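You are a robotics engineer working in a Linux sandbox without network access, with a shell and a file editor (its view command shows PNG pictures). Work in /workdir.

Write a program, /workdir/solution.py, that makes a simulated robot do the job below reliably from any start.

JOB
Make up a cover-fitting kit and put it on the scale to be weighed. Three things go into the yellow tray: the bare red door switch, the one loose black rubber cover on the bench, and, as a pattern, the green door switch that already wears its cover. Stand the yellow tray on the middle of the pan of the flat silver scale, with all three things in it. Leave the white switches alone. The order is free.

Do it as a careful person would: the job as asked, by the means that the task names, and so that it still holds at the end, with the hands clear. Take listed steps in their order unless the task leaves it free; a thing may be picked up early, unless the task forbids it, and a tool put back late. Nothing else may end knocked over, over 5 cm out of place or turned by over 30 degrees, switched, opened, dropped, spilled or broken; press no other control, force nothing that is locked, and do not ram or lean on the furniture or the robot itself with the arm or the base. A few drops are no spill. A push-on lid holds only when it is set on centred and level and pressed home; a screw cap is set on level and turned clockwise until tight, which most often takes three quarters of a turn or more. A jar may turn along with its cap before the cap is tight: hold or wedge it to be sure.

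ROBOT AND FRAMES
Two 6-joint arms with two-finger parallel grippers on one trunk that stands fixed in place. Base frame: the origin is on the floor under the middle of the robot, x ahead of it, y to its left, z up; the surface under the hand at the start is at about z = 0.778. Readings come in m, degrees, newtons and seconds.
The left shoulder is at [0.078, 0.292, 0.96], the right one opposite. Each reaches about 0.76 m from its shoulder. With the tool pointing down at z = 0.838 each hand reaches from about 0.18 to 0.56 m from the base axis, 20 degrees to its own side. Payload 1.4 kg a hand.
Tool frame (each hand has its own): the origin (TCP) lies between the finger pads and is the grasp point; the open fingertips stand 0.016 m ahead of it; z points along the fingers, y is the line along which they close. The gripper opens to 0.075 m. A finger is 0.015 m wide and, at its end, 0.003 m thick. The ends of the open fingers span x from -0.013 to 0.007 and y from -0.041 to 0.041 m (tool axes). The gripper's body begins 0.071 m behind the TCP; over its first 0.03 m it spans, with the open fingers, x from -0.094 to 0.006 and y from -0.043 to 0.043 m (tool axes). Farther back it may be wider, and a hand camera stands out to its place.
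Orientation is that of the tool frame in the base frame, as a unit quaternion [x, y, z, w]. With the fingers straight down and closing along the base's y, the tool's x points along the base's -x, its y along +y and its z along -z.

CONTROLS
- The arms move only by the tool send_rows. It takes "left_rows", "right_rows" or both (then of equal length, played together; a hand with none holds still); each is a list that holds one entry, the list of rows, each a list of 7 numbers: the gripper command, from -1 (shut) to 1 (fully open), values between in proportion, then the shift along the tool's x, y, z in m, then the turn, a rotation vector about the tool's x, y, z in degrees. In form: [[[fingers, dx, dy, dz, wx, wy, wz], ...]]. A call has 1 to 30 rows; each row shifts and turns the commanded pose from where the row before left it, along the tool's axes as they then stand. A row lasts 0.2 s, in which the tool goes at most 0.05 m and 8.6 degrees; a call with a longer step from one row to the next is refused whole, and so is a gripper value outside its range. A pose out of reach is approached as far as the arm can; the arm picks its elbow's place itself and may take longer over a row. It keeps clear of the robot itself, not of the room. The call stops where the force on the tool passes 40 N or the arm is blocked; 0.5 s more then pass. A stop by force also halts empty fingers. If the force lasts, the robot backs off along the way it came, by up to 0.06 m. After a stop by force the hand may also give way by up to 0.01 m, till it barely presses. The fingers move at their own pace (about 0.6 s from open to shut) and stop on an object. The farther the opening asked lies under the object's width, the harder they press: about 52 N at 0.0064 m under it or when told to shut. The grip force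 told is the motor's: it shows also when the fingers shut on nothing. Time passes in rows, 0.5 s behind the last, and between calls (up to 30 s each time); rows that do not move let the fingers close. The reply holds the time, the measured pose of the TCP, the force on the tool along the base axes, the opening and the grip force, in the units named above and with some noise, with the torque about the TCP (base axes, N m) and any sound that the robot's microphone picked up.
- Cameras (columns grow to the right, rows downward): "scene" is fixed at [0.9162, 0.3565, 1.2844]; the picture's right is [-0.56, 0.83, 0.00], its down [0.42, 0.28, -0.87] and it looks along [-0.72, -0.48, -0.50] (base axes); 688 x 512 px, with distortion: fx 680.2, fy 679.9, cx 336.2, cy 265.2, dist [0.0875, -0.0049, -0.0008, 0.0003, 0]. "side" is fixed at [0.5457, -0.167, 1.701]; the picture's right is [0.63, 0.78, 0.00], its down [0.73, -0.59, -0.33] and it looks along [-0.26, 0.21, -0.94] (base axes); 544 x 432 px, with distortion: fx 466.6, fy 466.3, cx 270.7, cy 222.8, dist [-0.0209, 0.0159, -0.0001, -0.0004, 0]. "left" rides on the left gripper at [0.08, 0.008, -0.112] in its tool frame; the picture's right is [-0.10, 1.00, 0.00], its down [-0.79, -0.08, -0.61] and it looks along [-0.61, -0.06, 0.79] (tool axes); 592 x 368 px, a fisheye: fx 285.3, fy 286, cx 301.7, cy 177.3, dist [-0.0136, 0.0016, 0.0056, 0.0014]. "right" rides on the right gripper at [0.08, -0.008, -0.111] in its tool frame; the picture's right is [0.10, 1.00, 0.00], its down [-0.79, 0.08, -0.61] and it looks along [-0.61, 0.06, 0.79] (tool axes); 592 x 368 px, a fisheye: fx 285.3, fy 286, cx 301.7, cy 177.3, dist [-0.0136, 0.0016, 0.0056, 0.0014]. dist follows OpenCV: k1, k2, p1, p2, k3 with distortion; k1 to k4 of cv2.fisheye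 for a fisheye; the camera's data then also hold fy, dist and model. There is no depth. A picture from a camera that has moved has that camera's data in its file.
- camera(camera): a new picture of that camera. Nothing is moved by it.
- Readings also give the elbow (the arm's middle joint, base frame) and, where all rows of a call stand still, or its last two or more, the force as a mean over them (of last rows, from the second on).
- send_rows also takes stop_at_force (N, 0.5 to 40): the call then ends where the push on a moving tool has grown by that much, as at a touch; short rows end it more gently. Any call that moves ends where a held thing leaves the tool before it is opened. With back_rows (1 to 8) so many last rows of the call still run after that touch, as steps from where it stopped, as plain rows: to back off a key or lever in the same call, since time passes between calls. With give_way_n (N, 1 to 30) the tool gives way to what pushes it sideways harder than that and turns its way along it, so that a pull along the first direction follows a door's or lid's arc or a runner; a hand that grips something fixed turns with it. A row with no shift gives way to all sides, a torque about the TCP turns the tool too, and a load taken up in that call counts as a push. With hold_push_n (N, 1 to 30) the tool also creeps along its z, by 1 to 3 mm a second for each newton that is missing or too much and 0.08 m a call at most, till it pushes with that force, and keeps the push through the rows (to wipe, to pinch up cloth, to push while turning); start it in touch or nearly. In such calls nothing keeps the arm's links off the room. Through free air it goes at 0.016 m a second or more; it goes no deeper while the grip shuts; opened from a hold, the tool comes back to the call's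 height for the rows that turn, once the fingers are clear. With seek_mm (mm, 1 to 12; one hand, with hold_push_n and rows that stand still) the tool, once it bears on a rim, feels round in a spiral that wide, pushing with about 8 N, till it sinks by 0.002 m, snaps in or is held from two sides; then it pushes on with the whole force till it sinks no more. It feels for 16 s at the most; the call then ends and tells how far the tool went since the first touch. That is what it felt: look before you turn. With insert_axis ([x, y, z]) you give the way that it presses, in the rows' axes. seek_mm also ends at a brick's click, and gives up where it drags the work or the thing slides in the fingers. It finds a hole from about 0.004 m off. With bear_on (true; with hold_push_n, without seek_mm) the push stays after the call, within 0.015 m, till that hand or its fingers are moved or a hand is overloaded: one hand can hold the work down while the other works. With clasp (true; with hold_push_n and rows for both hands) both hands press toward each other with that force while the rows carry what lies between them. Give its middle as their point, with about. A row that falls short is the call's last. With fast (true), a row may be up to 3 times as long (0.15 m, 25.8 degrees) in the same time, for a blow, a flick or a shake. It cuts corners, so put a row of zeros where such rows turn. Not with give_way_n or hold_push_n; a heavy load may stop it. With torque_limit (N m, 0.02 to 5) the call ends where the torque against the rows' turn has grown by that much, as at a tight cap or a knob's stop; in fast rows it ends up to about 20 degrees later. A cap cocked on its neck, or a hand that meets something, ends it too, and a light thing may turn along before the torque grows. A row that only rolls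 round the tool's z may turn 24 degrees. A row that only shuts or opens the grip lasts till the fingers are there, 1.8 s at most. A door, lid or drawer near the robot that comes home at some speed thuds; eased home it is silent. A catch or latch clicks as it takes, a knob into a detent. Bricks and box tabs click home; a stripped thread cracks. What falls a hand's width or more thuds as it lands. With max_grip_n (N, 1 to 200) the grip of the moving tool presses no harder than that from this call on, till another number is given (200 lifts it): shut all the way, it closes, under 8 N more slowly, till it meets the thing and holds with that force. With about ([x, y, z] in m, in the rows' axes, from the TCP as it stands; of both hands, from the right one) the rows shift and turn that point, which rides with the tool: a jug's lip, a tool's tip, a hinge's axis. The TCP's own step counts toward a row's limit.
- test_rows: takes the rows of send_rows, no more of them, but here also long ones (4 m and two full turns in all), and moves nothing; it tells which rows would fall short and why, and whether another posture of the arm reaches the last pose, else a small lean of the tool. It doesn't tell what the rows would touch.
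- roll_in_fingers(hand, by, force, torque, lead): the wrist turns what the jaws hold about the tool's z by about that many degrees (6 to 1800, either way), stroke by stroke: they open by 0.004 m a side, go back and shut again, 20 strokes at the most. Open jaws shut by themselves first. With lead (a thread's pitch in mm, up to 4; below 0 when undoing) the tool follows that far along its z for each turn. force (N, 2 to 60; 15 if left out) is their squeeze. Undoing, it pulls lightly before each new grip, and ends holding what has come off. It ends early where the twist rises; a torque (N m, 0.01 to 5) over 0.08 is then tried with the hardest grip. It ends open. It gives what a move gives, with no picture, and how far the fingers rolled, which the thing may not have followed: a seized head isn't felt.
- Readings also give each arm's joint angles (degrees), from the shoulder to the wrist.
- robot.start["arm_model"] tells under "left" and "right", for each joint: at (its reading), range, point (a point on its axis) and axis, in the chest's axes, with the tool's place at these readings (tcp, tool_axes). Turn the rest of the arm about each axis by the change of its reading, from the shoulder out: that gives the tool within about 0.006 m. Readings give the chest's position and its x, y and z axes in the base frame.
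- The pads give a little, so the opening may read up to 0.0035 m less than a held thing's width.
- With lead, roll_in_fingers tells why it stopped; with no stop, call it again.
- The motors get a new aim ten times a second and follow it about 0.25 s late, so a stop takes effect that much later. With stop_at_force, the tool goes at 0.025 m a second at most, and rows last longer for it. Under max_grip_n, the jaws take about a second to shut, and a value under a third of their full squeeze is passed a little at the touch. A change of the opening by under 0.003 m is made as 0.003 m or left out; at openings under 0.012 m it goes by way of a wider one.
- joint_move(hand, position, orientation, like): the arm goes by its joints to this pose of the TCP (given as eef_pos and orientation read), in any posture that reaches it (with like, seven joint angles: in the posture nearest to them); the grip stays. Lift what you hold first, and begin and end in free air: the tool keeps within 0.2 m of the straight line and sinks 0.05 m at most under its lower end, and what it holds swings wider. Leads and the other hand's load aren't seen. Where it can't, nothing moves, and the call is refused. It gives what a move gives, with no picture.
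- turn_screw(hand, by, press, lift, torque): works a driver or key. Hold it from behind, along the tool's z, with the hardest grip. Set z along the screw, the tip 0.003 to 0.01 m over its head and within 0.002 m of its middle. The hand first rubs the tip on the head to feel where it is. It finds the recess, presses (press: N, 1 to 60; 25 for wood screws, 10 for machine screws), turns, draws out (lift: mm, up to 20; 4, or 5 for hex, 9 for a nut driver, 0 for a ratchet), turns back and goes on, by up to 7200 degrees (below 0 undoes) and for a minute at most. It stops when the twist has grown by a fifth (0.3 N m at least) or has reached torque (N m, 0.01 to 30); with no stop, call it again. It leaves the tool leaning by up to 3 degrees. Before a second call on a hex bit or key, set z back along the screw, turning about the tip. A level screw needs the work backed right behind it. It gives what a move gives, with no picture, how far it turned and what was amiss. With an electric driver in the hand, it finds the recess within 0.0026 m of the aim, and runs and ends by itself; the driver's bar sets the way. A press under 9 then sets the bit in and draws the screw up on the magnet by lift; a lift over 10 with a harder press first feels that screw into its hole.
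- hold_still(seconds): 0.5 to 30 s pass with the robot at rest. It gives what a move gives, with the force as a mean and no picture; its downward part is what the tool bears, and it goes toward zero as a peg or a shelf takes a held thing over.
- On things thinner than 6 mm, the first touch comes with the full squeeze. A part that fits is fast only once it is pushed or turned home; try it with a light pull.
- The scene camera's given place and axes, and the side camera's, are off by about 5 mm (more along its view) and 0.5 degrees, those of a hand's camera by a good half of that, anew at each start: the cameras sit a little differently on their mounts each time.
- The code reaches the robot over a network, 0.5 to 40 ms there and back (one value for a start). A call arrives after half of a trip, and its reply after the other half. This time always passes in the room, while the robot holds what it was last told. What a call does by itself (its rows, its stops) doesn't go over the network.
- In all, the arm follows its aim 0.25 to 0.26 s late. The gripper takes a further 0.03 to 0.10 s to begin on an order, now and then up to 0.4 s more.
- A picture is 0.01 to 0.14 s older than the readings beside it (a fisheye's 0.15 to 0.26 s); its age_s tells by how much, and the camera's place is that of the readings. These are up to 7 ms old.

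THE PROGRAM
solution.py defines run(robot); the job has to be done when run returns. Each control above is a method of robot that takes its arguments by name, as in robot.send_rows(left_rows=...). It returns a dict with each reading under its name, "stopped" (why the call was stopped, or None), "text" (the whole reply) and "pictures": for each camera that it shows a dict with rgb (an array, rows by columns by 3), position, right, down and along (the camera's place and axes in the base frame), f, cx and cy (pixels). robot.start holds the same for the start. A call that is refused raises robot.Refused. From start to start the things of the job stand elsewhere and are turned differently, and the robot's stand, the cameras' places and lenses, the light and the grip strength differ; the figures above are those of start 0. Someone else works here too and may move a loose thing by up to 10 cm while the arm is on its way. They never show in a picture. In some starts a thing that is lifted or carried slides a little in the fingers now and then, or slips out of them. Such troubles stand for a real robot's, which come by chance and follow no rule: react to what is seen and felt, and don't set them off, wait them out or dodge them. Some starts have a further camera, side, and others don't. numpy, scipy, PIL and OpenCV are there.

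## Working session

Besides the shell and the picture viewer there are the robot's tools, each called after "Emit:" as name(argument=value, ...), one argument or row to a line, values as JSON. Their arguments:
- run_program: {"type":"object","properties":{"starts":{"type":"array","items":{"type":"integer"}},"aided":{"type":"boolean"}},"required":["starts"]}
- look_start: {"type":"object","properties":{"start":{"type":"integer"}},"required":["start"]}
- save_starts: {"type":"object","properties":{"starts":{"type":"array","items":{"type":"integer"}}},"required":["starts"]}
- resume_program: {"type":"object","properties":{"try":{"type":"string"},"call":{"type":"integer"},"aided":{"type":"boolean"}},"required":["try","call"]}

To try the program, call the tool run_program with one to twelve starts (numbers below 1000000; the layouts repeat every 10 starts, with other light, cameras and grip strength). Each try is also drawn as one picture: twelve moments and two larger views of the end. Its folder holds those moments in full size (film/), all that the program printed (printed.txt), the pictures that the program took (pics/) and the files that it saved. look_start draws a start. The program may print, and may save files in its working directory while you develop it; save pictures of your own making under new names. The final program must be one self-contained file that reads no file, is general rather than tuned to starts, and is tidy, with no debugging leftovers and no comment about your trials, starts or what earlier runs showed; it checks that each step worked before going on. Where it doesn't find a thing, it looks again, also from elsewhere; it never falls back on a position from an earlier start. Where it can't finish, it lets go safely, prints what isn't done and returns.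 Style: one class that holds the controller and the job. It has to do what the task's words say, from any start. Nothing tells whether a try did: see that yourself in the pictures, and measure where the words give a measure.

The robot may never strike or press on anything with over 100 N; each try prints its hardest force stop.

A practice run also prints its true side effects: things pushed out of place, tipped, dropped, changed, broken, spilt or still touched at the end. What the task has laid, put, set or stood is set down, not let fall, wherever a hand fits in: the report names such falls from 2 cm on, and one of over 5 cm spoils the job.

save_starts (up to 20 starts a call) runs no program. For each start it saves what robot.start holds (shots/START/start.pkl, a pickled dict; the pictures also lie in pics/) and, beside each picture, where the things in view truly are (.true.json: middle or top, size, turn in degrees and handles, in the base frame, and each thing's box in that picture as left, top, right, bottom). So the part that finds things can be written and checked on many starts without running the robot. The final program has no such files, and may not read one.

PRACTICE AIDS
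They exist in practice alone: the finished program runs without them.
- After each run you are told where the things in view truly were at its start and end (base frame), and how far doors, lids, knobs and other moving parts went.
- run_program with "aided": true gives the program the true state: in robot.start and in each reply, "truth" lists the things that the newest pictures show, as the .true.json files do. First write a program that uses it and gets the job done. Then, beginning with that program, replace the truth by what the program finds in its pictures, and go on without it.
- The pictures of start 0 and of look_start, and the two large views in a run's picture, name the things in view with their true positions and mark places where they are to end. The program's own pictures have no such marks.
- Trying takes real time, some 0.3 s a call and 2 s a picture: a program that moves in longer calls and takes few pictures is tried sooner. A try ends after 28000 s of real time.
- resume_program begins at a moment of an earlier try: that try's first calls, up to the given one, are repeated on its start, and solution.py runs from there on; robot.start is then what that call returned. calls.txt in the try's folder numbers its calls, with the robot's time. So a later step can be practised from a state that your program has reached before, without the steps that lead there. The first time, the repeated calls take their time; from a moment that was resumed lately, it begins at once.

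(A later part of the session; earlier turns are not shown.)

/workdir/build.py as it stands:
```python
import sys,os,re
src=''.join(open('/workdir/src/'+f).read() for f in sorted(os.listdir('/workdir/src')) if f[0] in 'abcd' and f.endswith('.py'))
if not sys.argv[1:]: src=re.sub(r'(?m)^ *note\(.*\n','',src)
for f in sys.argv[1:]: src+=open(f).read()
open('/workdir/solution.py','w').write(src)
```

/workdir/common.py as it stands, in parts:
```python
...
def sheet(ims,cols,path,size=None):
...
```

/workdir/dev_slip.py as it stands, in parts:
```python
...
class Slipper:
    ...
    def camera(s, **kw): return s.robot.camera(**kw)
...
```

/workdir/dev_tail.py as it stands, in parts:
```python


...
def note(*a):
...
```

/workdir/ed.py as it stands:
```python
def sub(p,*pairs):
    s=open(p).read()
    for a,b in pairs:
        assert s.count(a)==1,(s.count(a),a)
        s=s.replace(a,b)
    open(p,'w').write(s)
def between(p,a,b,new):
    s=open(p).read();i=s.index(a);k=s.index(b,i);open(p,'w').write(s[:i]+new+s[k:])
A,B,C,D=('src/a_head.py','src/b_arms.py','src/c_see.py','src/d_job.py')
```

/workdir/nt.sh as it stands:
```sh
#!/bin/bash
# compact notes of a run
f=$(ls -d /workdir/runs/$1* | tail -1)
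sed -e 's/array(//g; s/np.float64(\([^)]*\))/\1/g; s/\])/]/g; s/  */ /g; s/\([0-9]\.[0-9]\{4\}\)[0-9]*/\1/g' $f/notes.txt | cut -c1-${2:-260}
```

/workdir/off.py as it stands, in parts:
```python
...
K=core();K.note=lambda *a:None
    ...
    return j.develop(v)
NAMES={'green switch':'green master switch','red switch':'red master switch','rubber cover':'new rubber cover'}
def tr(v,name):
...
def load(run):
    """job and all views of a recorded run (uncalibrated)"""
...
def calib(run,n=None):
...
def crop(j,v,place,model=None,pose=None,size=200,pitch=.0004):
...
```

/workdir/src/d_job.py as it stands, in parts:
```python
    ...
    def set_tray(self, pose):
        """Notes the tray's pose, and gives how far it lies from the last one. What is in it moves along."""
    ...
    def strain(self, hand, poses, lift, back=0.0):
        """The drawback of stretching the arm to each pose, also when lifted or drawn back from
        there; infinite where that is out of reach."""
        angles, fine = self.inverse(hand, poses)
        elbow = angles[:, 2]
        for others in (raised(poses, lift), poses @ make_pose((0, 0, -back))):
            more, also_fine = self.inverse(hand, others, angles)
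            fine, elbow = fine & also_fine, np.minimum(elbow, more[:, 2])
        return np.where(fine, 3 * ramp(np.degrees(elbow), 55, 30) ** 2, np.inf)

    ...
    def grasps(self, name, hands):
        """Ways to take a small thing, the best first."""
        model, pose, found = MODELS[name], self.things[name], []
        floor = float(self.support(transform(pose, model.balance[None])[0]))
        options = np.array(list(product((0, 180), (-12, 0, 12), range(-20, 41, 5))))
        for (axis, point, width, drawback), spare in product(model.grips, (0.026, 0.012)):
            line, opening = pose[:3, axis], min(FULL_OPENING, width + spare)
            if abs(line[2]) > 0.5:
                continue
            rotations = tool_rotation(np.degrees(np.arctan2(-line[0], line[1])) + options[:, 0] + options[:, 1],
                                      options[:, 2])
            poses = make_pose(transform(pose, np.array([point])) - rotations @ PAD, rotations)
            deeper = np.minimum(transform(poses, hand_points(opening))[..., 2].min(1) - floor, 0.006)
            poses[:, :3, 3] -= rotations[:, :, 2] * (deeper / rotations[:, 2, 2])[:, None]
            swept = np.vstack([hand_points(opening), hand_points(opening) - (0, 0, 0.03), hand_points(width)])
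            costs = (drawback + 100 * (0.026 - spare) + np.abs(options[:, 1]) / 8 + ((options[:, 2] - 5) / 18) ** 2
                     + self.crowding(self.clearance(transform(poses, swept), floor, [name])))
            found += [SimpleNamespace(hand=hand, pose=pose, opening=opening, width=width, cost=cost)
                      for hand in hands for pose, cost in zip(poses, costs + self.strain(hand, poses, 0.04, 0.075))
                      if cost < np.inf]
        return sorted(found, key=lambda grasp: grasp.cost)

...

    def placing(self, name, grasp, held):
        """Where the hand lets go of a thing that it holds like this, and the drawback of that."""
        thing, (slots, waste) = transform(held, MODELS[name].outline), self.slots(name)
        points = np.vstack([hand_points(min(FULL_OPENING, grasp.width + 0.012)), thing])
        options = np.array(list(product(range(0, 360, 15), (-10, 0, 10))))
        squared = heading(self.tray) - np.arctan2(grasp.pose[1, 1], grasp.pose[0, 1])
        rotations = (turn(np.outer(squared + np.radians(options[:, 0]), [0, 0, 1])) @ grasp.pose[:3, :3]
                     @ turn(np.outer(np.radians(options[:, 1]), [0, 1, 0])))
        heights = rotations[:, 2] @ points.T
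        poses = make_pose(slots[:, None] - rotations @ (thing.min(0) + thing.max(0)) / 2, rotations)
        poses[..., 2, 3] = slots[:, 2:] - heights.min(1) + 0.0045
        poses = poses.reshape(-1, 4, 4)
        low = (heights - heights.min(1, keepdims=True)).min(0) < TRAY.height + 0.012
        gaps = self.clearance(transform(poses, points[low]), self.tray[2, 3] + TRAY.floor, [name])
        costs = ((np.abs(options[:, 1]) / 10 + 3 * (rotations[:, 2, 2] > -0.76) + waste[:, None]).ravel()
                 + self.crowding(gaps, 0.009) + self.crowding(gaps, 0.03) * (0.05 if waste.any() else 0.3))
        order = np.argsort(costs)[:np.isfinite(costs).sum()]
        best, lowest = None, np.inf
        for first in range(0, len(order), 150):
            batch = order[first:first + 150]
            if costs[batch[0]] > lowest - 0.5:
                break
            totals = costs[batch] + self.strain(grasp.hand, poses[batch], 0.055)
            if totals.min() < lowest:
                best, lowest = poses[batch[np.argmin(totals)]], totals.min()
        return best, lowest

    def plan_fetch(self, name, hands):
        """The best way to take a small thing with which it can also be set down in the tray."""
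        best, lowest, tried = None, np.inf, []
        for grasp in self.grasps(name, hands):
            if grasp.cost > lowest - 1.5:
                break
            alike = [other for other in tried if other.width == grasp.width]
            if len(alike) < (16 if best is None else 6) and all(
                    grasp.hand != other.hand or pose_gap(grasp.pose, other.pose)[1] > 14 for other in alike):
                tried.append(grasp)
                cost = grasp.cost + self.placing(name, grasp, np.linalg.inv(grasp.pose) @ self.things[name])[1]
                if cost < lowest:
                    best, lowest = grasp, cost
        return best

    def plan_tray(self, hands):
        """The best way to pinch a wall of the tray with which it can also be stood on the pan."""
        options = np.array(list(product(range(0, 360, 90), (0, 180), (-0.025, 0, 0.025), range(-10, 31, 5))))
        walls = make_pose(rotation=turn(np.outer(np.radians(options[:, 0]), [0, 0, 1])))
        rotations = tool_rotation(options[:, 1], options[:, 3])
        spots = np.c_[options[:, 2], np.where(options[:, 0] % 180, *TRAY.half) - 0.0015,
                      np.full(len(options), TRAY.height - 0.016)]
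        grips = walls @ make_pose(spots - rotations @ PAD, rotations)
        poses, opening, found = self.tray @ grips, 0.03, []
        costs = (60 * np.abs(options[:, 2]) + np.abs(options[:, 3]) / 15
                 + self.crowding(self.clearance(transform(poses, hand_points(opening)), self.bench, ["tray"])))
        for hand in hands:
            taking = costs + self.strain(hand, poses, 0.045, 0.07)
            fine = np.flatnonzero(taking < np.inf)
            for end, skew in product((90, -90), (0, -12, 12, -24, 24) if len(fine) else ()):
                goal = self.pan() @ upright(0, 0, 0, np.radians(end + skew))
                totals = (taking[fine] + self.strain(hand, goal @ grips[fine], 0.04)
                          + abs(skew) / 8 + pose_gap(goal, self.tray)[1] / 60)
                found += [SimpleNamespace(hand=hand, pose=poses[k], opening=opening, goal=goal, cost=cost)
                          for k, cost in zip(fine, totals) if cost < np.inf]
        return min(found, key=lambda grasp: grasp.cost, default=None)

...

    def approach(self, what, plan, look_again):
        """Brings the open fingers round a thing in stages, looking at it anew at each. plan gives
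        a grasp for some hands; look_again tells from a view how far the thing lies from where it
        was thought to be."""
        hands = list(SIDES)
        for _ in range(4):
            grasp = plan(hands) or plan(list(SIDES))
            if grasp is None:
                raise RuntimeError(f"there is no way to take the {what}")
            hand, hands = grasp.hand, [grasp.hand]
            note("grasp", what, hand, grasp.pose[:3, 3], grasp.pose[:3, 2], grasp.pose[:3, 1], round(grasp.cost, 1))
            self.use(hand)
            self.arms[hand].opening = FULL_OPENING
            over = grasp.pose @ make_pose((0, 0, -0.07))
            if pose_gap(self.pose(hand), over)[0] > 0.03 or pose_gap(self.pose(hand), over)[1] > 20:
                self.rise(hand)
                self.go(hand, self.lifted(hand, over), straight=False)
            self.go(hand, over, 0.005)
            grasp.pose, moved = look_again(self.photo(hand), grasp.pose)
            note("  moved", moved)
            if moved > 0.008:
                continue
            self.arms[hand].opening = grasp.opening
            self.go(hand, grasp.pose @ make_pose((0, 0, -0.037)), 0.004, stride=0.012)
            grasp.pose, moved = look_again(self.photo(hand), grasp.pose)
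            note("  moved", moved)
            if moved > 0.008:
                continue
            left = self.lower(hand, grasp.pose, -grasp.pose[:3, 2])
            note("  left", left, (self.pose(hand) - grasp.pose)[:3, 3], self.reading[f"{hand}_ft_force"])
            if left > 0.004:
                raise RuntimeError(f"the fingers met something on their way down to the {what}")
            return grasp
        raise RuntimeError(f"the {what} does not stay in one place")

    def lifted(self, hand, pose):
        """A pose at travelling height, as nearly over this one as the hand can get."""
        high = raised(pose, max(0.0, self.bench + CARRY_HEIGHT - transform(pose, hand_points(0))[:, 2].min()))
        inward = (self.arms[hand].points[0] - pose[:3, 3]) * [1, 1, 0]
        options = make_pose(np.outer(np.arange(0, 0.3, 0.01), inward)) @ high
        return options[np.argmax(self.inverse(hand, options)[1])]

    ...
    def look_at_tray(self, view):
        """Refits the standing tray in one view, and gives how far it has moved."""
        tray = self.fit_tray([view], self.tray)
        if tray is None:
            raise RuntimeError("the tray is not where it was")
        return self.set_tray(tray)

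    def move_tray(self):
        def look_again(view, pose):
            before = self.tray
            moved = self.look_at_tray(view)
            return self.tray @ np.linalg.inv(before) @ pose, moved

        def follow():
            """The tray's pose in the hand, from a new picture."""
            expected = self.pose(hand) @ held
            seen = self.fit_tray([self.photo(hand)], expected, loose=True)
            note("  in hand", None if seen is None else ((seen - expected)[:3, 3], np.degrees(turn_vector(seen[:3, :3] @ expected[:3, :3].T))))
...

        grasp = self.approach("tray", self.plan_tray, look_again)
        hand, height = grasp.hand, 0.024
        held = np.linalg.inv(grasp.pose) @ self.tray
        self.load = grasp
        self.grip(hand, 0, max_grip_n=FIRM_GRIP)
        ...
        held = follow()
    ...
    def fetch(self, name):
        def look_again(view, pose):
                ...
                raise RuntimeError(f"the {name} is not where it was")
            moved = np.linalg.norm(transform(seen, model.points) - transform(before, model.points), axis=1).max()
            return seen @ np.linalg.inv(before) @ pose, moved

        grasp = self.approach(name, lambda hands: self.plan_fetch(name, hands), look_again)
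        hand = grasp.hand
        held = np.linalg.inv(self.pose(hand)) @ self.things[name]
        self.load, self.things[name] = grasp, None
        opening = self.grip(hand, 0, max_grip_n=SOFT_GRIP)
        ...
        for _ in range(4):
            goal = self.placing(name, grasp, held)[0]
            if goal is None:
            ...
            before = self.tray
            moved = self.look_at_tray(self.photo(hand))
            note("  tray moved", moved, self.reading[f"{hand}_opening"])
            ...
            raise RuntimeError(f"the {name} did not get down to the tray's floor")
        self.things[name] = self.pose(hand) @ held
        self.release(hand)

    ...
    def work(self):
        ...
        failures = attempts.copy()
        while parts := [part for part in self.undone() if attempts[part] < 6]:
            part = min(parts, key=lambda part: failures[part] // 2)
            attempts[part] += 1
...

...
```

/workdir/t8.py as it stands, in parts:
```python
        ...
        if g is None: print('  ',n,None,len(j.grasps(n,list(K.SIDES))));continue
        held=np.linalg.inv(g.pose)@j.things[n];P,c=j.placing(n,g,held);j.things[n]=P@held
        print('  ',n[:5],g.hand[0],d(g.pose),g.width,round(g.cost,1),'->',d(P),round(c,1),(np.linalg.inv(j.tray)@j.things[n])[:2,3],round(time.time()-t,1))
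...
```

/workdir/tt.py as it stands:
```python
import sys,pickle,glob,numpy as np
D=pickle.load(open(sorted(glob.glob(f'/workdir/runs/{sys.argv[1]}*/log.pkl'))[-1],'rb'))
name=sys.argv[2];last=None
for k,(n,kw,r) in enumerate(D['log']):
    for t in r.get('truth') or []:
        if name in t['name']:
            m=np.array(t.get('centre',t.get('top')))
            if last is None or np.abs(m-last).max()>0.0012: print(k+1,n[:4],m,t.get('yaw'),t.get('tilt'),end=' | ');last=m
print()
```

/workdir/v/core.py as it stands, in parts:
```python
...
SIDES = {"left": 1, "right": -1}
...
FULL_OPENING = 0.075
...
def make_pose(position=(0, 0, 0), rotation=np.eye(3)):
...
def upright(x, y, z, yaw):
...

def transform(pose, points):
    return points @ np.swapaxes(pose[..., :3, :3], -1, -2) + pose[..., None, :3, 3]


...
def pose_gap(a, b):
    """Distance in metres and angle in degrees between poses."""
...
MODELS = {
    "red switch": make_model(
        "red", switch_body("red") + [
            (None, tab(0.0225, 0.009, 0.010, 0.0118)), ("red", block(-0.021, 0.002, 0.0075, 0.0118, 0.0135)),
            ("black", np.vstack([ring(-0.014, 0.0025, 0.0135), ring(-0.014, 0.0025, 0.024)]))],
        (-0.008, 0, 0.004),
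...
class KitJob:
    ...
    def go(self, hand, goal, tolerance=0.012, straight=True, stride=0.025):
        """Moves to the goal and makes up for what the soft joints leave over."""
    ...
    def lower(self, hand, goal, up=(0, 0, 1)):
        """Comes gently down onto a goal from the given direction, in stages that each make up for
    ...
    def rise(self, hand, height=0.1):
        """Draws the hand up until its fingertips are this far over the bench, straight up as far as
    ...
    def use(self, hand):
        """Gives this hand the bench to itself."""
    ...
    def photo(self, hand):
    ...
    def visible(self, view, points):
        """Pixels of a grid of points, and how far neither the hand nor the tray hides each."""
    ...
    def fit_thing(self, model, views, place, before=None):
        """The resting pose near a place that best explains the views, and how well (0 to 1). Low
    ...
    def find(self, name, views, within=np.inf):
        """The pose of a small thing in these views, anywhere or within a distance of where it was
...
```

```bash
cd /workdir && python q.py 010_start102 71-91 | cut -c1-200; python tt.py 010_start102 'red master' | cut -c1-700; python q.py 010_start102 1-277 | grep -v 'None$' | grep -v camera | cut -c1-260
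```

```text
71 right 8 sum [ 0.132 -0.176  0.034  4.578  9.53  19.778] {} t 106.6 pos [0.2609, -0.3603, 0.9859] F [3.4, -0.4, 1.6] open 0.075 None
72 left 23 sum [ -0.251  -0.332   0.141   1.792 -35.517 -10.963] {} t 111.7 pos [0.5684, 0.0451, 0.8875] F [-5.2, 3.4, -0.9] open 0.075 None
73 left 3 sum [ 0.021 -0.001  0.025  0.162  0.032 -0.2  ] {} t 112.8 pos [0.5679, 0.0411, 0.8595] F [0.7, 0.1, 1.0] open 0.075 None
74 camera {'camera': 'left'}
75 left 5 sum [0.002 0.002 0.038 1.339 0.666 2.506] {} t 114.7 pos [0.5842, 0.0403, 0.8198] F [-6.9, 3.0, 1.0] open 0.0709 None
76 left 2 sum [-0.008  0.    -0.004  0.66  -0.431  0.231] {} t 115.6 pos [0.587, 0.0423, 0.8223] F [2.8, -1.9, -0.9] open 0.0709 None
77 left 2 sum [-0.004 -0.002 -0.004  0.109 -0.217 -0.321] {} t 116.5 pos [0.5893, 0.0411, 0.8267] F [-5.4, 2.6, -1.9] open 0.0709 None
78 camera {'camera': 'left'}
79 left 5 sum [-0.005  0.002  0.013 -1.05   0.026 -1.179] {'stop_at_force': 22} t 118.3 pos [0.6026, 0.0406, 0.8277] F [-6.9, 2.9, 0.0] open 0.0709 None
80 left 4 sum [ 0.007  0.004  0.006 -0.95   0.555 -0.022] {'stop_at_force': 22} t 119.7 pos [0.5993, 0.0433, 0.8184] F [-12.1, 6.3, -0.3] open 0.0709 None
81 left 5 sum [-0.001 -0.     0.012  0.089 -0.476  0.041] {'stop_at_force': 22} t 121.2 pos [0.6066, 0.0413, 0.8104] F [-6.1, 2.1, 1.1] open 0.0709 None
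82 left 4 sum [0.    0.002 0.011 0.122 0.107 0.25 ] {'stop_at_force': 22} t 122.5 pos [0.6128, 0.0441, 0.8019] F [-7.3, 4.1, 1.0] open 0.0709 None
83 left 3 sum [ 0.001 -0.001  0.005  0.338  0.117  0.181] {'stop_at_force': 22} t 123.6 pos [0.6155, 0.0434, 0.8013] F [-8.7, 4.0, 1.5] open 0.0709 None
84 left 3 sum [ 0.002 -0.     0.003 -0.048 -0.124  0.076] {'stop_at_force': 22} t 124.7 pos [0.6179, 0.0415, 0.8019] F [-4.6, 2.6, 3.2] open 0.0709 None
85 left 3 sum [ 0.004  0.002  0.002 -0.2    0.593  0.102] {'stop_at_force': 22} t 125.9 pos [0.6184, 0.0415, 0.8014] F [2.3, -2.1, 4.0] open 0.0709 None
86 left 4 sum [0. 0. 0. 0. 0. 0.] {'max_grip_n': 20} t 129.2 pos [0.6197, 0.0416, 0.8012] F [-3.3, 0.8, 4.7] open 0.0426 None
87 left 4 sum [-0.018 -0.003 -0.024  0.004 -0.003  0.   ] {} t 130.5 pos [0.6149, 0.0446, 0.8124] F [-2.1, 0.8, -0.7] open 0.0426 None
88 left 4 sum [-0.017 -0.002 -0.025  0.002  0.008  0.   ] {} t 131.8 pos [0.6113, 0.0464, 0.8295] F [2.2, -0.3, -2.5] open 0.0426 None
89 left 5 sum [-0.017  0.005 -0.053 -0.013  0.005 -0.001] {} t 133.4 pos [0.5949, 0.0542, 0.8857] F [-7.5, 3.7, -2.3] open 0.0426 None
90 left 10 sum [ 0.127 -0.157 -0.068  1.038 -1.161 -1.318] {} t 140.3 pos [0.5726, 0.0114, 0.8963] F [-0.8, 0.3, 0.2] open 0.0 left the tool
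91 left 4 sum [0. 0. 0. 0. 0. 0.] {} t 141.9 pos [0.5725, 0.0113, 0.8963] F [0.9, -0.4, -0.5] open 0.014 None
1 send [0.622 0.046 0.788] -90.0 85 | 86 send [0.623 0.044 0.788] -90.0 85 | 87 send [0.617 0.047 0.798] -90.0 83 | 88 send [0.614 0.049 0.814] -90.0 82 | 89 send [0.598 0.056 0.871] -90.0 82 | 90 send [0.612 0.034 0.788] -1.0 85 | 137 send [0.594 0.02  0.841] 0.0 86 | 138 send [0.579 0.009 0.87 ] 0.0 86 | 139 send [ 0.511 -0.172  0.87 ] -30.0 90 | 140 send [ 0.513 -0.178  0.87 ] -31.0 90 | 142 send [ 0.517 -0.178  0.872] -31.0 90 | 143 send [ 0.515 -0.18   0.868] -31.0 90 | 144 send [ 0.515 -0.181  0.852] -31.0 89 | 145 send [ 0.515 -0.18   0.839] -31.0 89 | 146 send [ 0.514 -0.181  0.825] -32.0 89 | 147 send [ 0.516 -0.18   0.818] -31.0 90 | 148 send [ 0.515 -0.18   0.812] -31.0 89 | 149 s
90 left 10 sum [ 0.127 -0.157 -0.068  1.038 -1.161 -1.318] {} t 140.3 pos [0.5726, 0.0114, 0.8963] F [-0.8, 0.3, 0.2] open 0.0 left the tool
172 right 13 sum [-0.105 -0.245  0.012  0.819 -2.512  0.43 ] {} t 273.6 pos [0.4345, -0.0302, 0.8848] F [2.8, 1.4, 0.3] open 0.0 left the tool
218 right 3 sum [ 0.001 -0.     0.005  0.326 -0.196 -0.109] {'stop_at_force': 22} t 339.7 pos [0.4347, -0.0195, 0.7959] F [-3.9, -3.3, 0.2] open 0.057 stopped in row 3 (right hand): the force on the tool passed its limit at 40 N (the readings are from after thTraceback (most recent call last):
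  File "/workdir/q.py", line 7, in <module>
    n,kw,r=D['log'][k-1]
           ~~~~~~~~^^^^^
IndexError: list index out of range
```

```bash
cd /workdir && export OMP_NUM_THREADS=1 && python - <<'E'
from off import *
from common import truth, sheet
ims=[]
for run,calls,pl in (('010_start100',(153,155,197),(.575,.049,.786)),('010_start102',(74,78),(.614,.043,.786))):
  j,V,D=calib(run,16)
  if '100' in run: j.tray=K.upright(.465,.075,.779,np.radians(89))
  for v in V:
    if v.call in calls:
        pl=np.array(pl);m=K.MODELS['red switch'];p,s=j.fit_thing(m,[v],pl+(.004,.012,0))
        print(v.call,p[:3,3],s)
        ims.append(crop(j,v,pl,m,p,size=380,pitch=.0003));cv2.putText(ims[-1],str(v.call),(5,20),0,.6,(255,0,0),2)
        ims.append(cv2.resize(v.picture['rgb'][:,112:480],(380,380)))
sheet(ims,4,'v/a.png')
E
```

```text
153 [0.572 0.049 0.786] 0.7011691501536227
155 [0.572 0.051 0.786] 0.5167842103519604
197 [0.572 0.051 0.786] 0.4825573904574836
74 [0.617 0.061 0.786] 0.7875830919880611
78 [0.623 0.043 0.786] 0.8590801867480645
```

View /workdir/v/a.png

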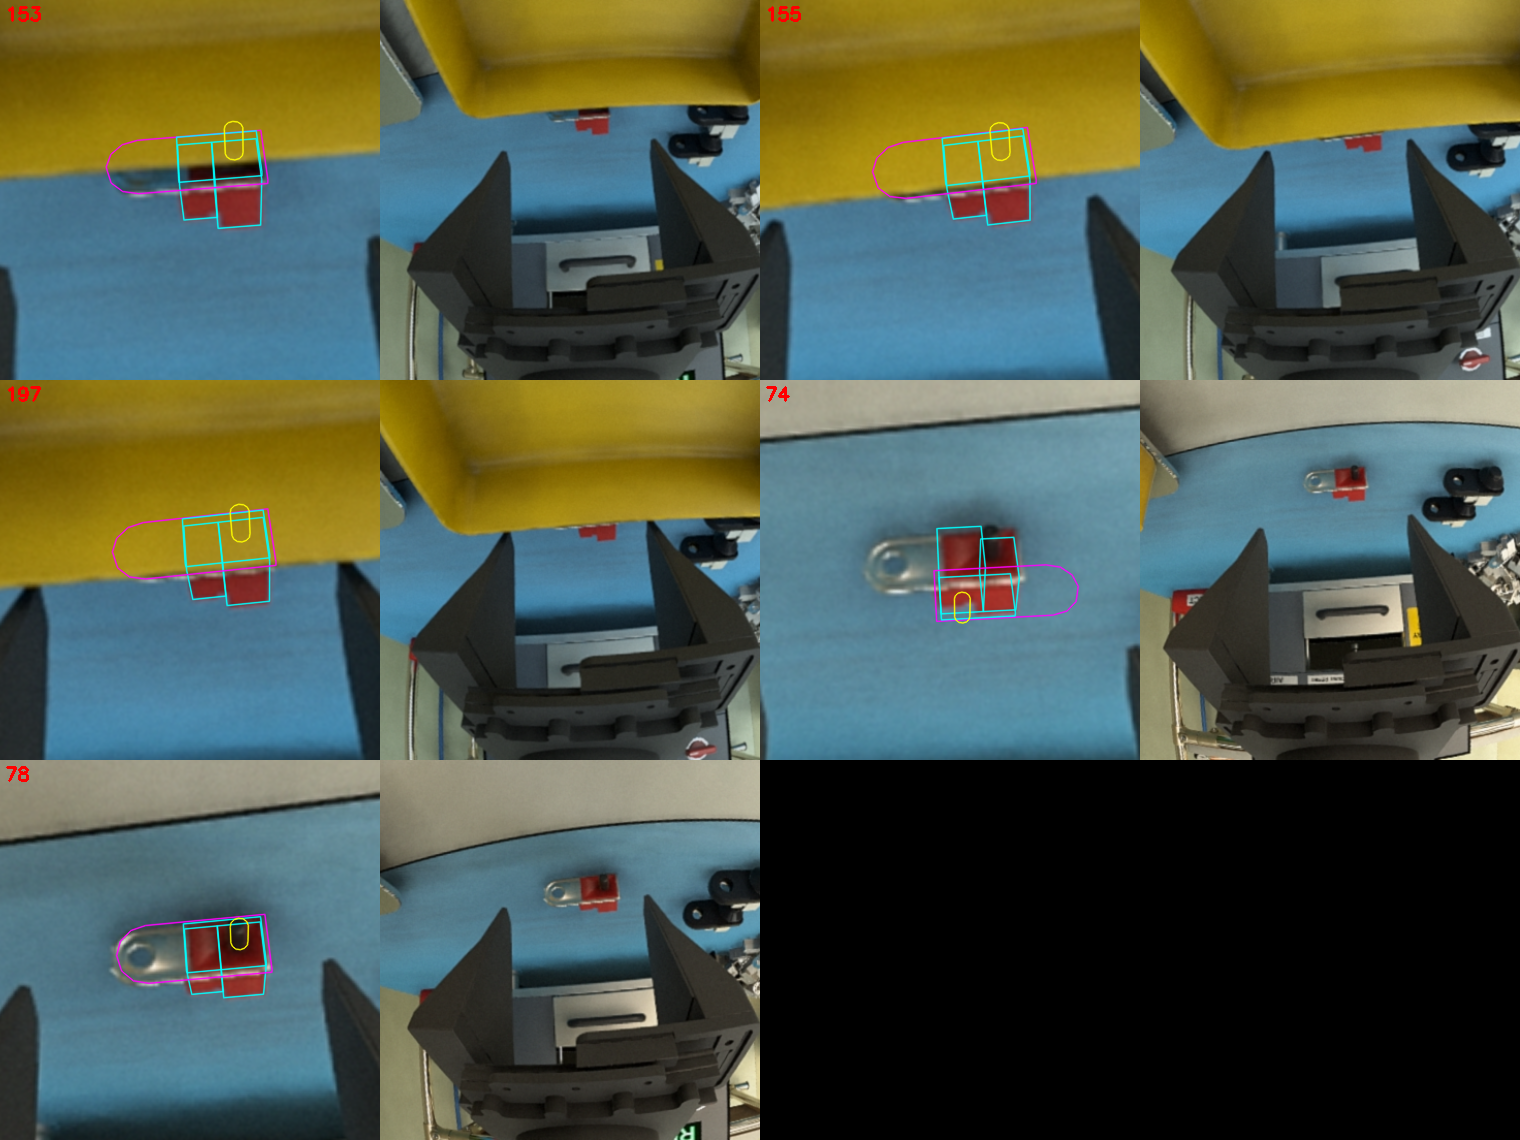

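```bash
cd /workdir && sed -n '88,95p' runs/010_start102/calls.txt | cut -c1-250; ./nt.sh 010_start102 230 | grep -v 'button\| fit ' | awk -F'[][]' '$2>200 && $2<225'; python q.py 010_start102 212-221 | cut -c1-200; python tt.py 010_start102 'green master' | cut -c1-900
```

```text
88 131.8 s send_rows
89 133.4 s send_rows
90 136.9 s send_rows
91 138.0 s send_rows
92 140.3 s send_rows
93 141.9 s send_rows
94 144.2 s send_rows
95 144.2 s camera
[208] stock ('tray', ([ 0.484, -0.143, 0.797], 89, 0.5)) ('scale', ([ 0.467, -0.143, 0.778], 0, 0.0)) ('red switch', ([ 0.505, -0.186, 0.808], -35, 86.4)) ('green switch', ([ 0.437, -0.033, 0.787], -107, 82.4)) ('rubber cover', ([
[208] grasp green switch right [ 0.432 -0.037 0.794] [ 0. 0. -1.] [-0.996 0.085 0. ] 4.8
[211] moved 0.0035
[213] moved 0.0016
[218] left 0.0009 [0.002 0.002 0.001] [-3.9, -3.3, 0.2]
[219] shut 0.0361 16.3
[221] place [ 0.453 -0.149 0.822] [ 0. 0. -1.] [0.27 0.963 0. ]
[223] tray moved 0.0013 0.036
212 right 4 sum [-0.001  0.004  0.029  0.471 -0.693  2.941] {} t 332.9 pos [0.4343, -0.0222, 0.829] F [-5.6, -6.0, -0.8] open 0.057 None
213 camera {'camera': 'right'}
214 right 4 sum [ 0.001  0.002  0.008 -0.379 -0.203  0.808] {'stop_at_force': 22} t 334.5 pos [0.4338, -0.0222, 0.8227] F [3.4, 2.6, -0.7] open 0.057 None
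215 right 5 sum [ 0.001  0.001  0.014 -0.376 -0.045  0.557] {'stop_at_force': 22} t 336.0 pos [0.4344, -0.0204, 0.8167] F [-0.9, -0.6, 0.8] open 0.057 None
216 right 4 sum [ 0.002  0.002  0.008 -0.483  0.92  -0.108] {'stop_at_force': 22} t 337.3 pos [0.4315, -0.0226, 0.8085] F [-4.6, -4.0, 0.5] open 0.057 None
217 right 4 sum [-0.    -0.001  0.009  0.263  0.052 -0.112] {'stop_at_force': 22} t 338.6 pos [0.4326, -0.0215, 0.7996] F [-2.1, -1.8, 1.3] open 0.057 None
218 right 3 sum [ 0.001 -0.     0.005  0.326 -0.196 -0.109] {'stop_at_force': 22} t 339.7 pos [0.4347, -0.0195, 0.7959] F [-3.9, -3.3, 0.2] open 0.057 stopped in row 3 (right hand): the force on the t
219 right 4 sum [0. 0. 0. 0. 0. 0.] {'max_grip_n': 20} t 345.8 pos [0.4345, -0.021, 0.7976] F [-1.0, -1.2, -0.3] open 0.0361 None
220 right 7 sum [-0.005 -0.004 -0.082  0.004  0.002  0.   ] {} t 347.8 pos [0.4343, -0.0225, 0.8698] F [-2.1, -1.2, -1.9] open 0.0361 None
221 right 3 sum [ 0.009  0.009 -0.011 -0.004 -0.003  0.   ] {} t 348.9 pos [0.4232, -0.0302, 0.8815] F [4.6, 3.6, 1.6] open 0.0361 None
1 send [0.391 0.086 0.789] -90.0 90 | 170 send [0.389 0.083 0.858] -90.0 89 | 171 send [0.379 0.072 0.872] -90.0 89 | 172 send [ 0.446 -0.03   0.789] -108.0 90 | 219 send [ 0.442 -0.029  0.791] -109.0 95 | 220 send [ 0.441 -0.03   0.862] -109.0 94 | 221 send [ 0.43  -0.038  0.874] -109.0 94 | 222 send [ 0.464 -0.146  0.871] 154.0 94 | 224 send [ 0.466 -0.146  0.87 ] 154.0 94 | 225 send [ 0.468 -0.146  0.865] 154.0 93 | 226 send [ 0.465 -0.148  0.854] 153.0 94 | 227 send [ 0.466 -0.148  0.843] 154.0 94 | 228 send [ 0.467 -0.148  0.831] 154.0 94 | 229 send [ 0.466 -0.148  0.822] 154.0 94 | 230 send [ 0.466 -0.148  0.814] 154.0 94 | 231 send [ 0.465 -0.151  0.809] 154.0 79 | 
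```

```bash
cd /workdir && cat > t16.py <<'E'
import re,glob,sys,numpy as np
np.set_printoptions(precision=1,suppress=True,linewidth=200)
num=lambda s:np.array([float(x) for x in re.findall(r'-?\d+\.\d*(?:e-\d+)?|-?\d+',s)])
rows=[]
for f in sorted(glob.glob('runs/0*/notes.txt')):
    if f[5:8]<sys.argv[1]: continue
    L=open(f).read().replace('np.float64','').splitlines();cur=None
    for l in L:
        m=re.match(r'\[\d+\] grasp (red switch|green switch|rubber cover) (\w+) (.*)',l)
        if m: n=num(m[3]);cur=dict(run=f[5:-10],name=m[1][:5],hand=m[2][0],p=n[:3],tilt=np.degrees(np.arccos(-n[5])),fits=[],moved=[])
        elif cur and ' fit ' in l and 'True' in l: cur['fits'].append(num(l.split('True')[1])[:2])
        elif cur and '  moved' in l: cur['moved'].append(num(l.split('moved')[1])[0])
        elif cur and ' left ' in l: cur['left']=num(l.split('left')[1])[:4]
        elif cur and ' shut ' in l: cur['w']=num(l.split('shut')[1])[0];rows.append(cur);cur=None
for name in sys.argv[2:]:
  for r in sorted([r for r in rows if r['name']==name],key=lambda r:r['p'][0]):
    print(r['run'],r['hand'],f"x{r['p'][0]:.3f} t{r['tilt']:.0f} w{r['w']*1000:.1f}",'moved',np.array(r['moved'])*1000,'d12',(r['fits'][-1]-r['fits'][-2])*1000 if len(r['fits'])>1 else None,'err',r['left'][1:]*1000)
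E
python t16.py 007 "red s"
```

```text
010_start105 l x0.504 t10 w44.3 moved [3.4 2.3] d12 [0. 1.] err [2. 0. 2.]
009_start8 l x0.554 t25 w44.2 moved [0.9 3.3] d12 [1. 3.] err [ 1. -1.  2.]
009_start21 r x0.556 t30 w44.1 moved [1.  3.4] d12 [ 1. -3.] err [ 0. -0.  2.]
007_start7 l x0.558 t25 w44.1 moved [4.7 1.6] d12 [0. 1.] err [ 2. -1.  0.]
010_start100 r x0.559 t40 w44.1 moved [2.8 4. ] d12 [1. 0.] err [1. 1. 2.]
009_start34 l x0.560 t25 w44.2 moved [1.2 1.5] d12 [0. 1.] err [ 2. -0.  2.]
007_start4 l x0.561 t25 w44.0 moved [2.7 3. ] d12 [2. 1.] err [ 0. -1.  2.]
010_start103 l x0.561 t40 w44.0 moved [1.7 2.6] d12 [0. 0.] err [-1. -1.  1.]
010_start105 l x0.561 t20 w44.1 moved [0.9 1.4] d12 [1. 0.] err [ 1. -1.  1.]
007_start5 l x0.562 t20 w44.1 moved [2.1 3. ] d12 [2. 2.] err [2. 1. 2.]
009_start45 l x0.562 t20 w44.1 moved [0.6 2.1] d12 [1. 2.] err [ 0. -1.  2.]
010_start106 l x0.563 t40 w44.2 moved [1.5 3.9] d12 [0. 0.] err [ 1. -2.  2.]
007_start6 l x0.564 t40 w44.1 moved [1.5 3.9] d12 [0. 1.] err [ 2. -1.  1.]
009_start56 l x0.565 t25 w44.1 moved [1.7 3.2] d12 [1. 3.] err [ 1. -0.  1.]
008_start3 l x0.566 t30 w44.0 moved [2.  3.1] d12 [2. 2.] err [-1. -0.  2.]
010_start103 l x0.566 t30 w44.1 moved [2.6 2.9] d12 [1. 2.] err [ 1. -0.  1.]
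009_start13 l x0.567 t30 w43.9 moved [1.1 2.9] d12 [1. 2.] err [ 0. -0.  1.]
010_start101 l x0.569 t40 w33.8 moved [1.7 1.8] d12 [1. 1.] err [2. 1. 1.]
010_start102 r x0.594 t40 w26.9 moved [4.3 4.6] d12 [1. 0.] err [1. 0. 3.]
010_start102 l x0.598 t35 w42.6 moved [4.5 6.7] d12 [6. 3.] err [ 3. -1.  4.]
008_start12 l x0.601 t35 w44.2 moved [2.4 4.2] d12 [2. 3.] err [-0. -0.  2.]
008_start9 l x0.612 t35 w44.0 moved [2.8 2.6] d12 [-1.  0.] err [ 0. -1.  3.]
```

```bash
cd /workdir && python - <<'E'
from ed import *
between(D,'    def approach(self','    def lifted(self','''    def approach(self, what, plan, look_again):
        """Brings the open fingers round a thing in stages, looking at it anew at each. plan gives a
        grasp for some hands; look_again gives the thing's pose in a view and how far it has moved."""
        hands = list(SIDES)
        for _ in range(4):
            grasp = plan(hands) or plan(list(SIDES))
            if grasp is None:
                raise RuntimeError(f"there is no way to take the {what}")
            hand, hands = grasp.hand, [grasp.hand]
            note("grasp", what, hand, grasp.pose[:3, 3], grasp.pose[:3, 2], grasp.pose[:3, 1], round(grasp.cost, 1))
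            self.use(hand)
            self.arms[hand].opening = FULL_OPENING
            distance, angle = pose_gap(self.pose(hand), drawn_back(grasp.pose, 0.07))
            if distance > 0.03 or angle > 20:
                self.rise(hand)
                self.go(hand, self.lifted(hand, drawn_back(grasp.pose, 0.07)), straight=False)
            for back, opening in ((0.07, FULL_OPENING), (0.037, grasp.opening)):
                self.arms[hand].opening = opening
                self.go(hand, drawn_back(grasp.pose, back), 0.0045, stride=0.014)
                view = self.photo(hand)
                seen, moved = look_again(view)
                grasp.pose = seen @ np.linalg.inv(grasp.held)
                note("  moved", moved)
                if moved > 0.008:
                    break
            else:
                if not self.descend(grasp, view):
                    raise RuntimeError(f"the fingers met something on their way down to the {what}")
                return grasp
        raise RuntimeError(f"the {what} does not stay in one place")

    def descend(self, grasp, view):
        """The last stage, down to a thing that was seen in this view; tells whether it got there."""
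        hand, up = grasp.hand, -grasp.pose[:3, 2]
        left = self.lower(hand, grasp.pose, up)
        if 0.0028 < left < 0.009:   # the bench is nearer than reckoned, and so is the thing that lies on it
            note("  bench met", left)
            sight = view.camera[:3, 3] - grasp.pose[:3, 3]
            grasp.pose = make_pose(sight * left / sight[2]) @ grasp.pose
            self.go(hand, drawn_back(grasp.pose, 0.02), 0.006, stride=0.014)
            left = self.lower(hand, grasp.pose, up)
        note("  left", left, (self.pose(hand) - grasp.pose)[:3, 3], self.reading[f"{hand}_ft_force"])
        grasp.held = np.linalg.inv(self.pose(hand)) @ grasp.pose @ grasp.held
        return left < 0.004

''')
sub(A,('''def transform(pose, points):''','''def drawn_back(tool, distance):
    return tool @ make_pose((0, 0, -distance))


def transform(pose, points):'''))
sub(D,
('poses @ make_pose((0, 0, -back))):','drawn_back(poses, back)):'),
('''        """Refits the standing tray in one view, and gives how far it has moved."""''','''        """Refits the standing tray in one view; gives its pose and how far it has moved."""'''),
('''            raise RuntimeError("the tray is not where it was")
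        return self.set_tray(tray)
''','''            raise RuntimeError("the tray is not where it was")
        moved = self.set_tray(tray)
        return self.tray, moved
'''),
('''        def look_again(view, pose):
            before = self.tray
            moved = self.look_at_tray(view)
            return self.tray @ np.linalg.inv(before) @ pose, moved

''',''),
('''self.plan_tray, look_again)
        hand, height = grasp.hand, 0.024
        held = np.linalg.inv(grasp.pose) @ self.tray
''','''self.plan_tray, self.look_at_tray)
        hand, held, height = grasp.hand, grasp.held, 0.024
'''),
('''        def look_again(view, pose):
            before, model = self.things[name], MODELS[name]
            seen = self.find(name, [view], 0.035)
''','''        def look_again(view):
            before, points = self.things[name], MODELS[name].points
            seen = self.find(name, [view], 0.035)
            if seen is None and self.visible(view, transform(before, points)[None])[1].mean() < 0.7:
                return before, 0.0   # it is hidden from here, so the earlier views have to do
'''),
('''            moved = np.linalg.norm(transform(seen, model.points) - transform(before, model.points), axis=1).max()
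            return seen @ np.linalg.inv(before) @ pose, moved
''','''            return seen, np.linalg.norm(transform(seen, points) - transform(before, points), axis=1).max()
'''),
('''        held = np.linalg.inv(self.pose(hand)) @ self.things[name]
''',''),
('goal = self.placing(name, grasp, held)[0]','goal = self.placing(name, grasp)[0]'),
('moved = self.look_at_tray(self.photo(hand))','moved = self.look_at_tray(self.photo(hand))[1]'),
('self.things[name] = self.pose(hand) @ held','self.things[name] = self.pose(hand) @ grasp.held'),
('def placing(self, name, grasp, held):','def placing(self, name, grasp):'),
('transform(held, MODELS[name].outline)','transform(grasp.held, MODELS[name].outline)'),
('self.placing(name, grasp, np.linalg.inv(grasp.pose) @ self.things[name])[1]','self.placing(name, grasp)[1]'),
('''            found += [SimpleNamespace(hand=hand, pose=pose, opening=opening, width=width, cost=cost)
                      for hand in hands for pose, cost in zip(poses, costs + self.strain(hand, poses, 0.04, 0.075))
                      if cost < np.inf]
''','''            found += [SimpleNamespace(hand=hand, pose=tool, held=np.linalg.inv(tool) @ pose,
                                      opening=opening, width=width, cost=cost)
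                      for hand in hands for tool, cost in zip(poses, costs + self.strain(hand, poses, 0.04, 0.075))
                      if cost < np.inf]
'''),
('''        """Ways to take a small thing, the best first."""''','''        """Ways to take a small thing, the best first: the tool's pose, and the thing's in the tool."""'''),
('''                found += [SimpleNamespace(hand=hand, pose=poses[k], opening=opening, goal=goal, cost=cost)
''','''                found += [SimpleNamespace(hand=hand, pose=poses[k], held=np.linalg.inv(grips[k]),
                                          opening=opening, goal=goal, cost=cost)
'''),
('if attempts[part] < 6]','if attempts[part] < 8]'),('failures[part] // 2','failures[part] // 3'))
E
sed -i 's/P,c=j.placing(n,g,held)/P,c=j.placing(n,g)/' t8.py; OMP_NUM_THREADS=1 python t8.py 2 | cut -c1-150; sed -n '/def move_tray/,/def let_go/p' src/d_job.py | grep -v 'note('
```

```text
2 tray ('right', '[ 0.486 -0.024  0.813] tilt 15 yaw -0', np.float64(1.3)) 0.6
   red s l [0.606 0.046 0.795] tilt 35 yaw -0 0.045 3.5 -> [ 0.498 -0.116  0.82 ] tilt 35 yaw -45 6.8 [-0.013  0.011] 2.6
   green r [0.377 0.086 0.795] tilt 15 yaw -0 0.05 0.3 -> [ 0.464 -0.118  0.821] tilt 15 yaw -0 2.6 [-0.022 -0.02 ] 2.1
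   rubbe r [0.336 0.071 0.794] tilt 5 yaw 76 0.022 0.0 -> [ 0.498 -0.184  0.82 ] tilt 5 yaw 75 1.1 [0.045 0.   ] 2.2
    def move_tray(self):
        def follow():
            """The tray's pose in the hand, from a new picture."""
            expected = self.pose(hand) @ held
            seen = self.fit_tray([self.photo(hand)], expected, loose=True)
            if seen is None or seen[2, 3] < expected[2, 3] - 0.022:
                raise RuntimeError("the tray is not in the hand")
            self.set_tray(seen)
            return np.linalg.inv(self.pose(hand)) @ self.tray

        grasp = self.approach("tray", self.plan_tray, self.look_at_tray)
        hand, held, height = grasp.hand, grasp.held, 0.024
        self.load = grasp
        self.grip(hand, 0, max_grip_n=FIRM_GRIP)
        if not self.holds(hand):
            raise RuntimeError("the fingers missed the tray's wall")
        lift = max(grasp.goal[2, 3], self.tray[2, 3]) + height - self.tray[2, 3]
        self.go(hand, raised(grasp.pose, lift), 0.006, stride=0.012)
        held = follow()
        self.go(hand, raised(upright(*self.tray[:2, 3], grasp.goal[2, 3], heading(self.tray)), height)
                @ np.linalg.inv(held), 0.006)
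        for _ in range(3):
            self.go(hand, raised(grasp.goal, height) @ np.linalg.inv(held), 0.003)
            held = follow()
            if pose_gap(self.tray, raised(grasp.goal, height))[0] < 0.004:
                break
        left = self.lower(hand, raised(grasp.goal, -0.002) @ np.linalg.inv(held))
        self.set_tray(self.pose(hand) @ held)
        if left > 0.015:
            raise RuntimeError("the tray did not get down to the pan")
        self.release(hand)

    def fetch(self, name):
        def look_again(view):
            before, points = self.things[name], MODELS[name].points
            seen = self.find(name, [view], 0.035)
            if seen is None and self.visible(view, transform(before, points)[None])[1].mean() < 0.7:
                return before, 0.0   # it is hidden from here, so the earlier views have to do
            self.things[name] = seen = self.find(name, [view], 0.15) if seen is None else seen
            if seen is None:
                raise RuntimeError(f"the {name} is not where it was")
            return seen, np.linalg.norm(transform(seen, points) - transform(before, points), axis=1).max()

        grasp = self.approach(name, lambda hands: self.plan_fetch(name, hands), look_again)
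        hand = grasp.hand
        self.load, self.things[name] = grasp, None
        opening = self.grip(hand, 0, max_grip_n=SOFT_GRIP)
        grasp.width = opening + 0.002
        if not self.rise(hand, CARRY_HEIGHT) or not self.holds(hand):
            raise RuntimeError(f"the {name} did not come up with the fingers")
        for _ in range(4):
            goal = self.placing(name, grasp)[0]
            if goal is None:
                raise RuntimeError(f"there is no room for the {name} in the tray")
            self.go(hand, self.lifted(hand, goal), 0.005, straight=False)
            before = self.tray
            moved = self.look_at_tray(self.photo(hand))[1]
            if moved < 0.008:
                break
        goal = upright(*(self.tray - before)[:2, 3], 0, 0) @ goal
        self.go(hand, raised(goal, 0.054), 0.004, stride=0.012)
        left = self.lower(hand, goal)
        if left > 0.015 or not self.holds(hand):
            raise RuntimeError(f"the {name} did not get down to the tray's floor")
        self.things[name] = self.pose(hand) @ grasp.held
        self.release(hand)

    def holds(self, hand):
        """Whether the shut fingers have something between them."""
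        return self.reading[f"{hand}_opening"] > 0.001

    def let_go(self):
```

```bash
cd /workdir && python build.py dev_tail.py && cat > t17.py <<'E'
# moves of things while nothing is held / no hand is near
import sys,pickle,glob,numpy as np
np.set_printoptions(precision=3,suppress=True,linewidth=200)
for f in sorted(glob.glob('runs/0*/log.pkl')):
    if f[5:8]<sys.argv[1]: continue
    D=pickle.load(open(f,'rb'));last={};near={};out=[]
    if 'log' not in D: continue
    for k,e in enumerate(D['log']):
        if not isinstance(e,tuple): break
        n,kw,r=e
        for t in r.get('truth') or []:
            if t['name'] in('red master switch','green master switch','new rubber cover','yellow rework tray','parts scale'):
                m=np.array(t['centre']);nm=t['name']
                H=[np.array(r[h+'_eef_pos']) for h in('left','right') if h+'_eef_pos' in r]
                if not H: continue
                d=min(np.linalg.norm(h-m) for h in H);held=min(r[h+'_opening'] for h in('left','right'))<0.06 and max(r[h+'_grip_force'] for h in('left','right'))>5
                if nm in last and np.linalg.norm(m-last[nm][0])>0.012 and not held and not last[nm][1]: out.append(f'{k+1}:{nm[:6]}{(m-last[nm][0])} d{d:.2f}')
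                last[nm]=(m,held)
    print(f[5:-8],*out)
E
python t17.py 006
```

```text
006_start0
006_start1
006_start2 156:yellow[-0.017  0.025  0.   ] d0.13
007_start4
007_start5 6:yellow[0.008 0.029 0.   ] d0.12
007_start6 67:yellow[0.03  0.001 0.   ] d0.13
007_start7
008_start12
008_start3
008_start8
008_start9
009_start13
009_start21
009_start34
009_start45
009_start56
009_start8
010_start100
010_start101
010_start102
010_start103
010_start105
010_start106 36:yellow[-0.032  0.046 -0.002] d0.12
```

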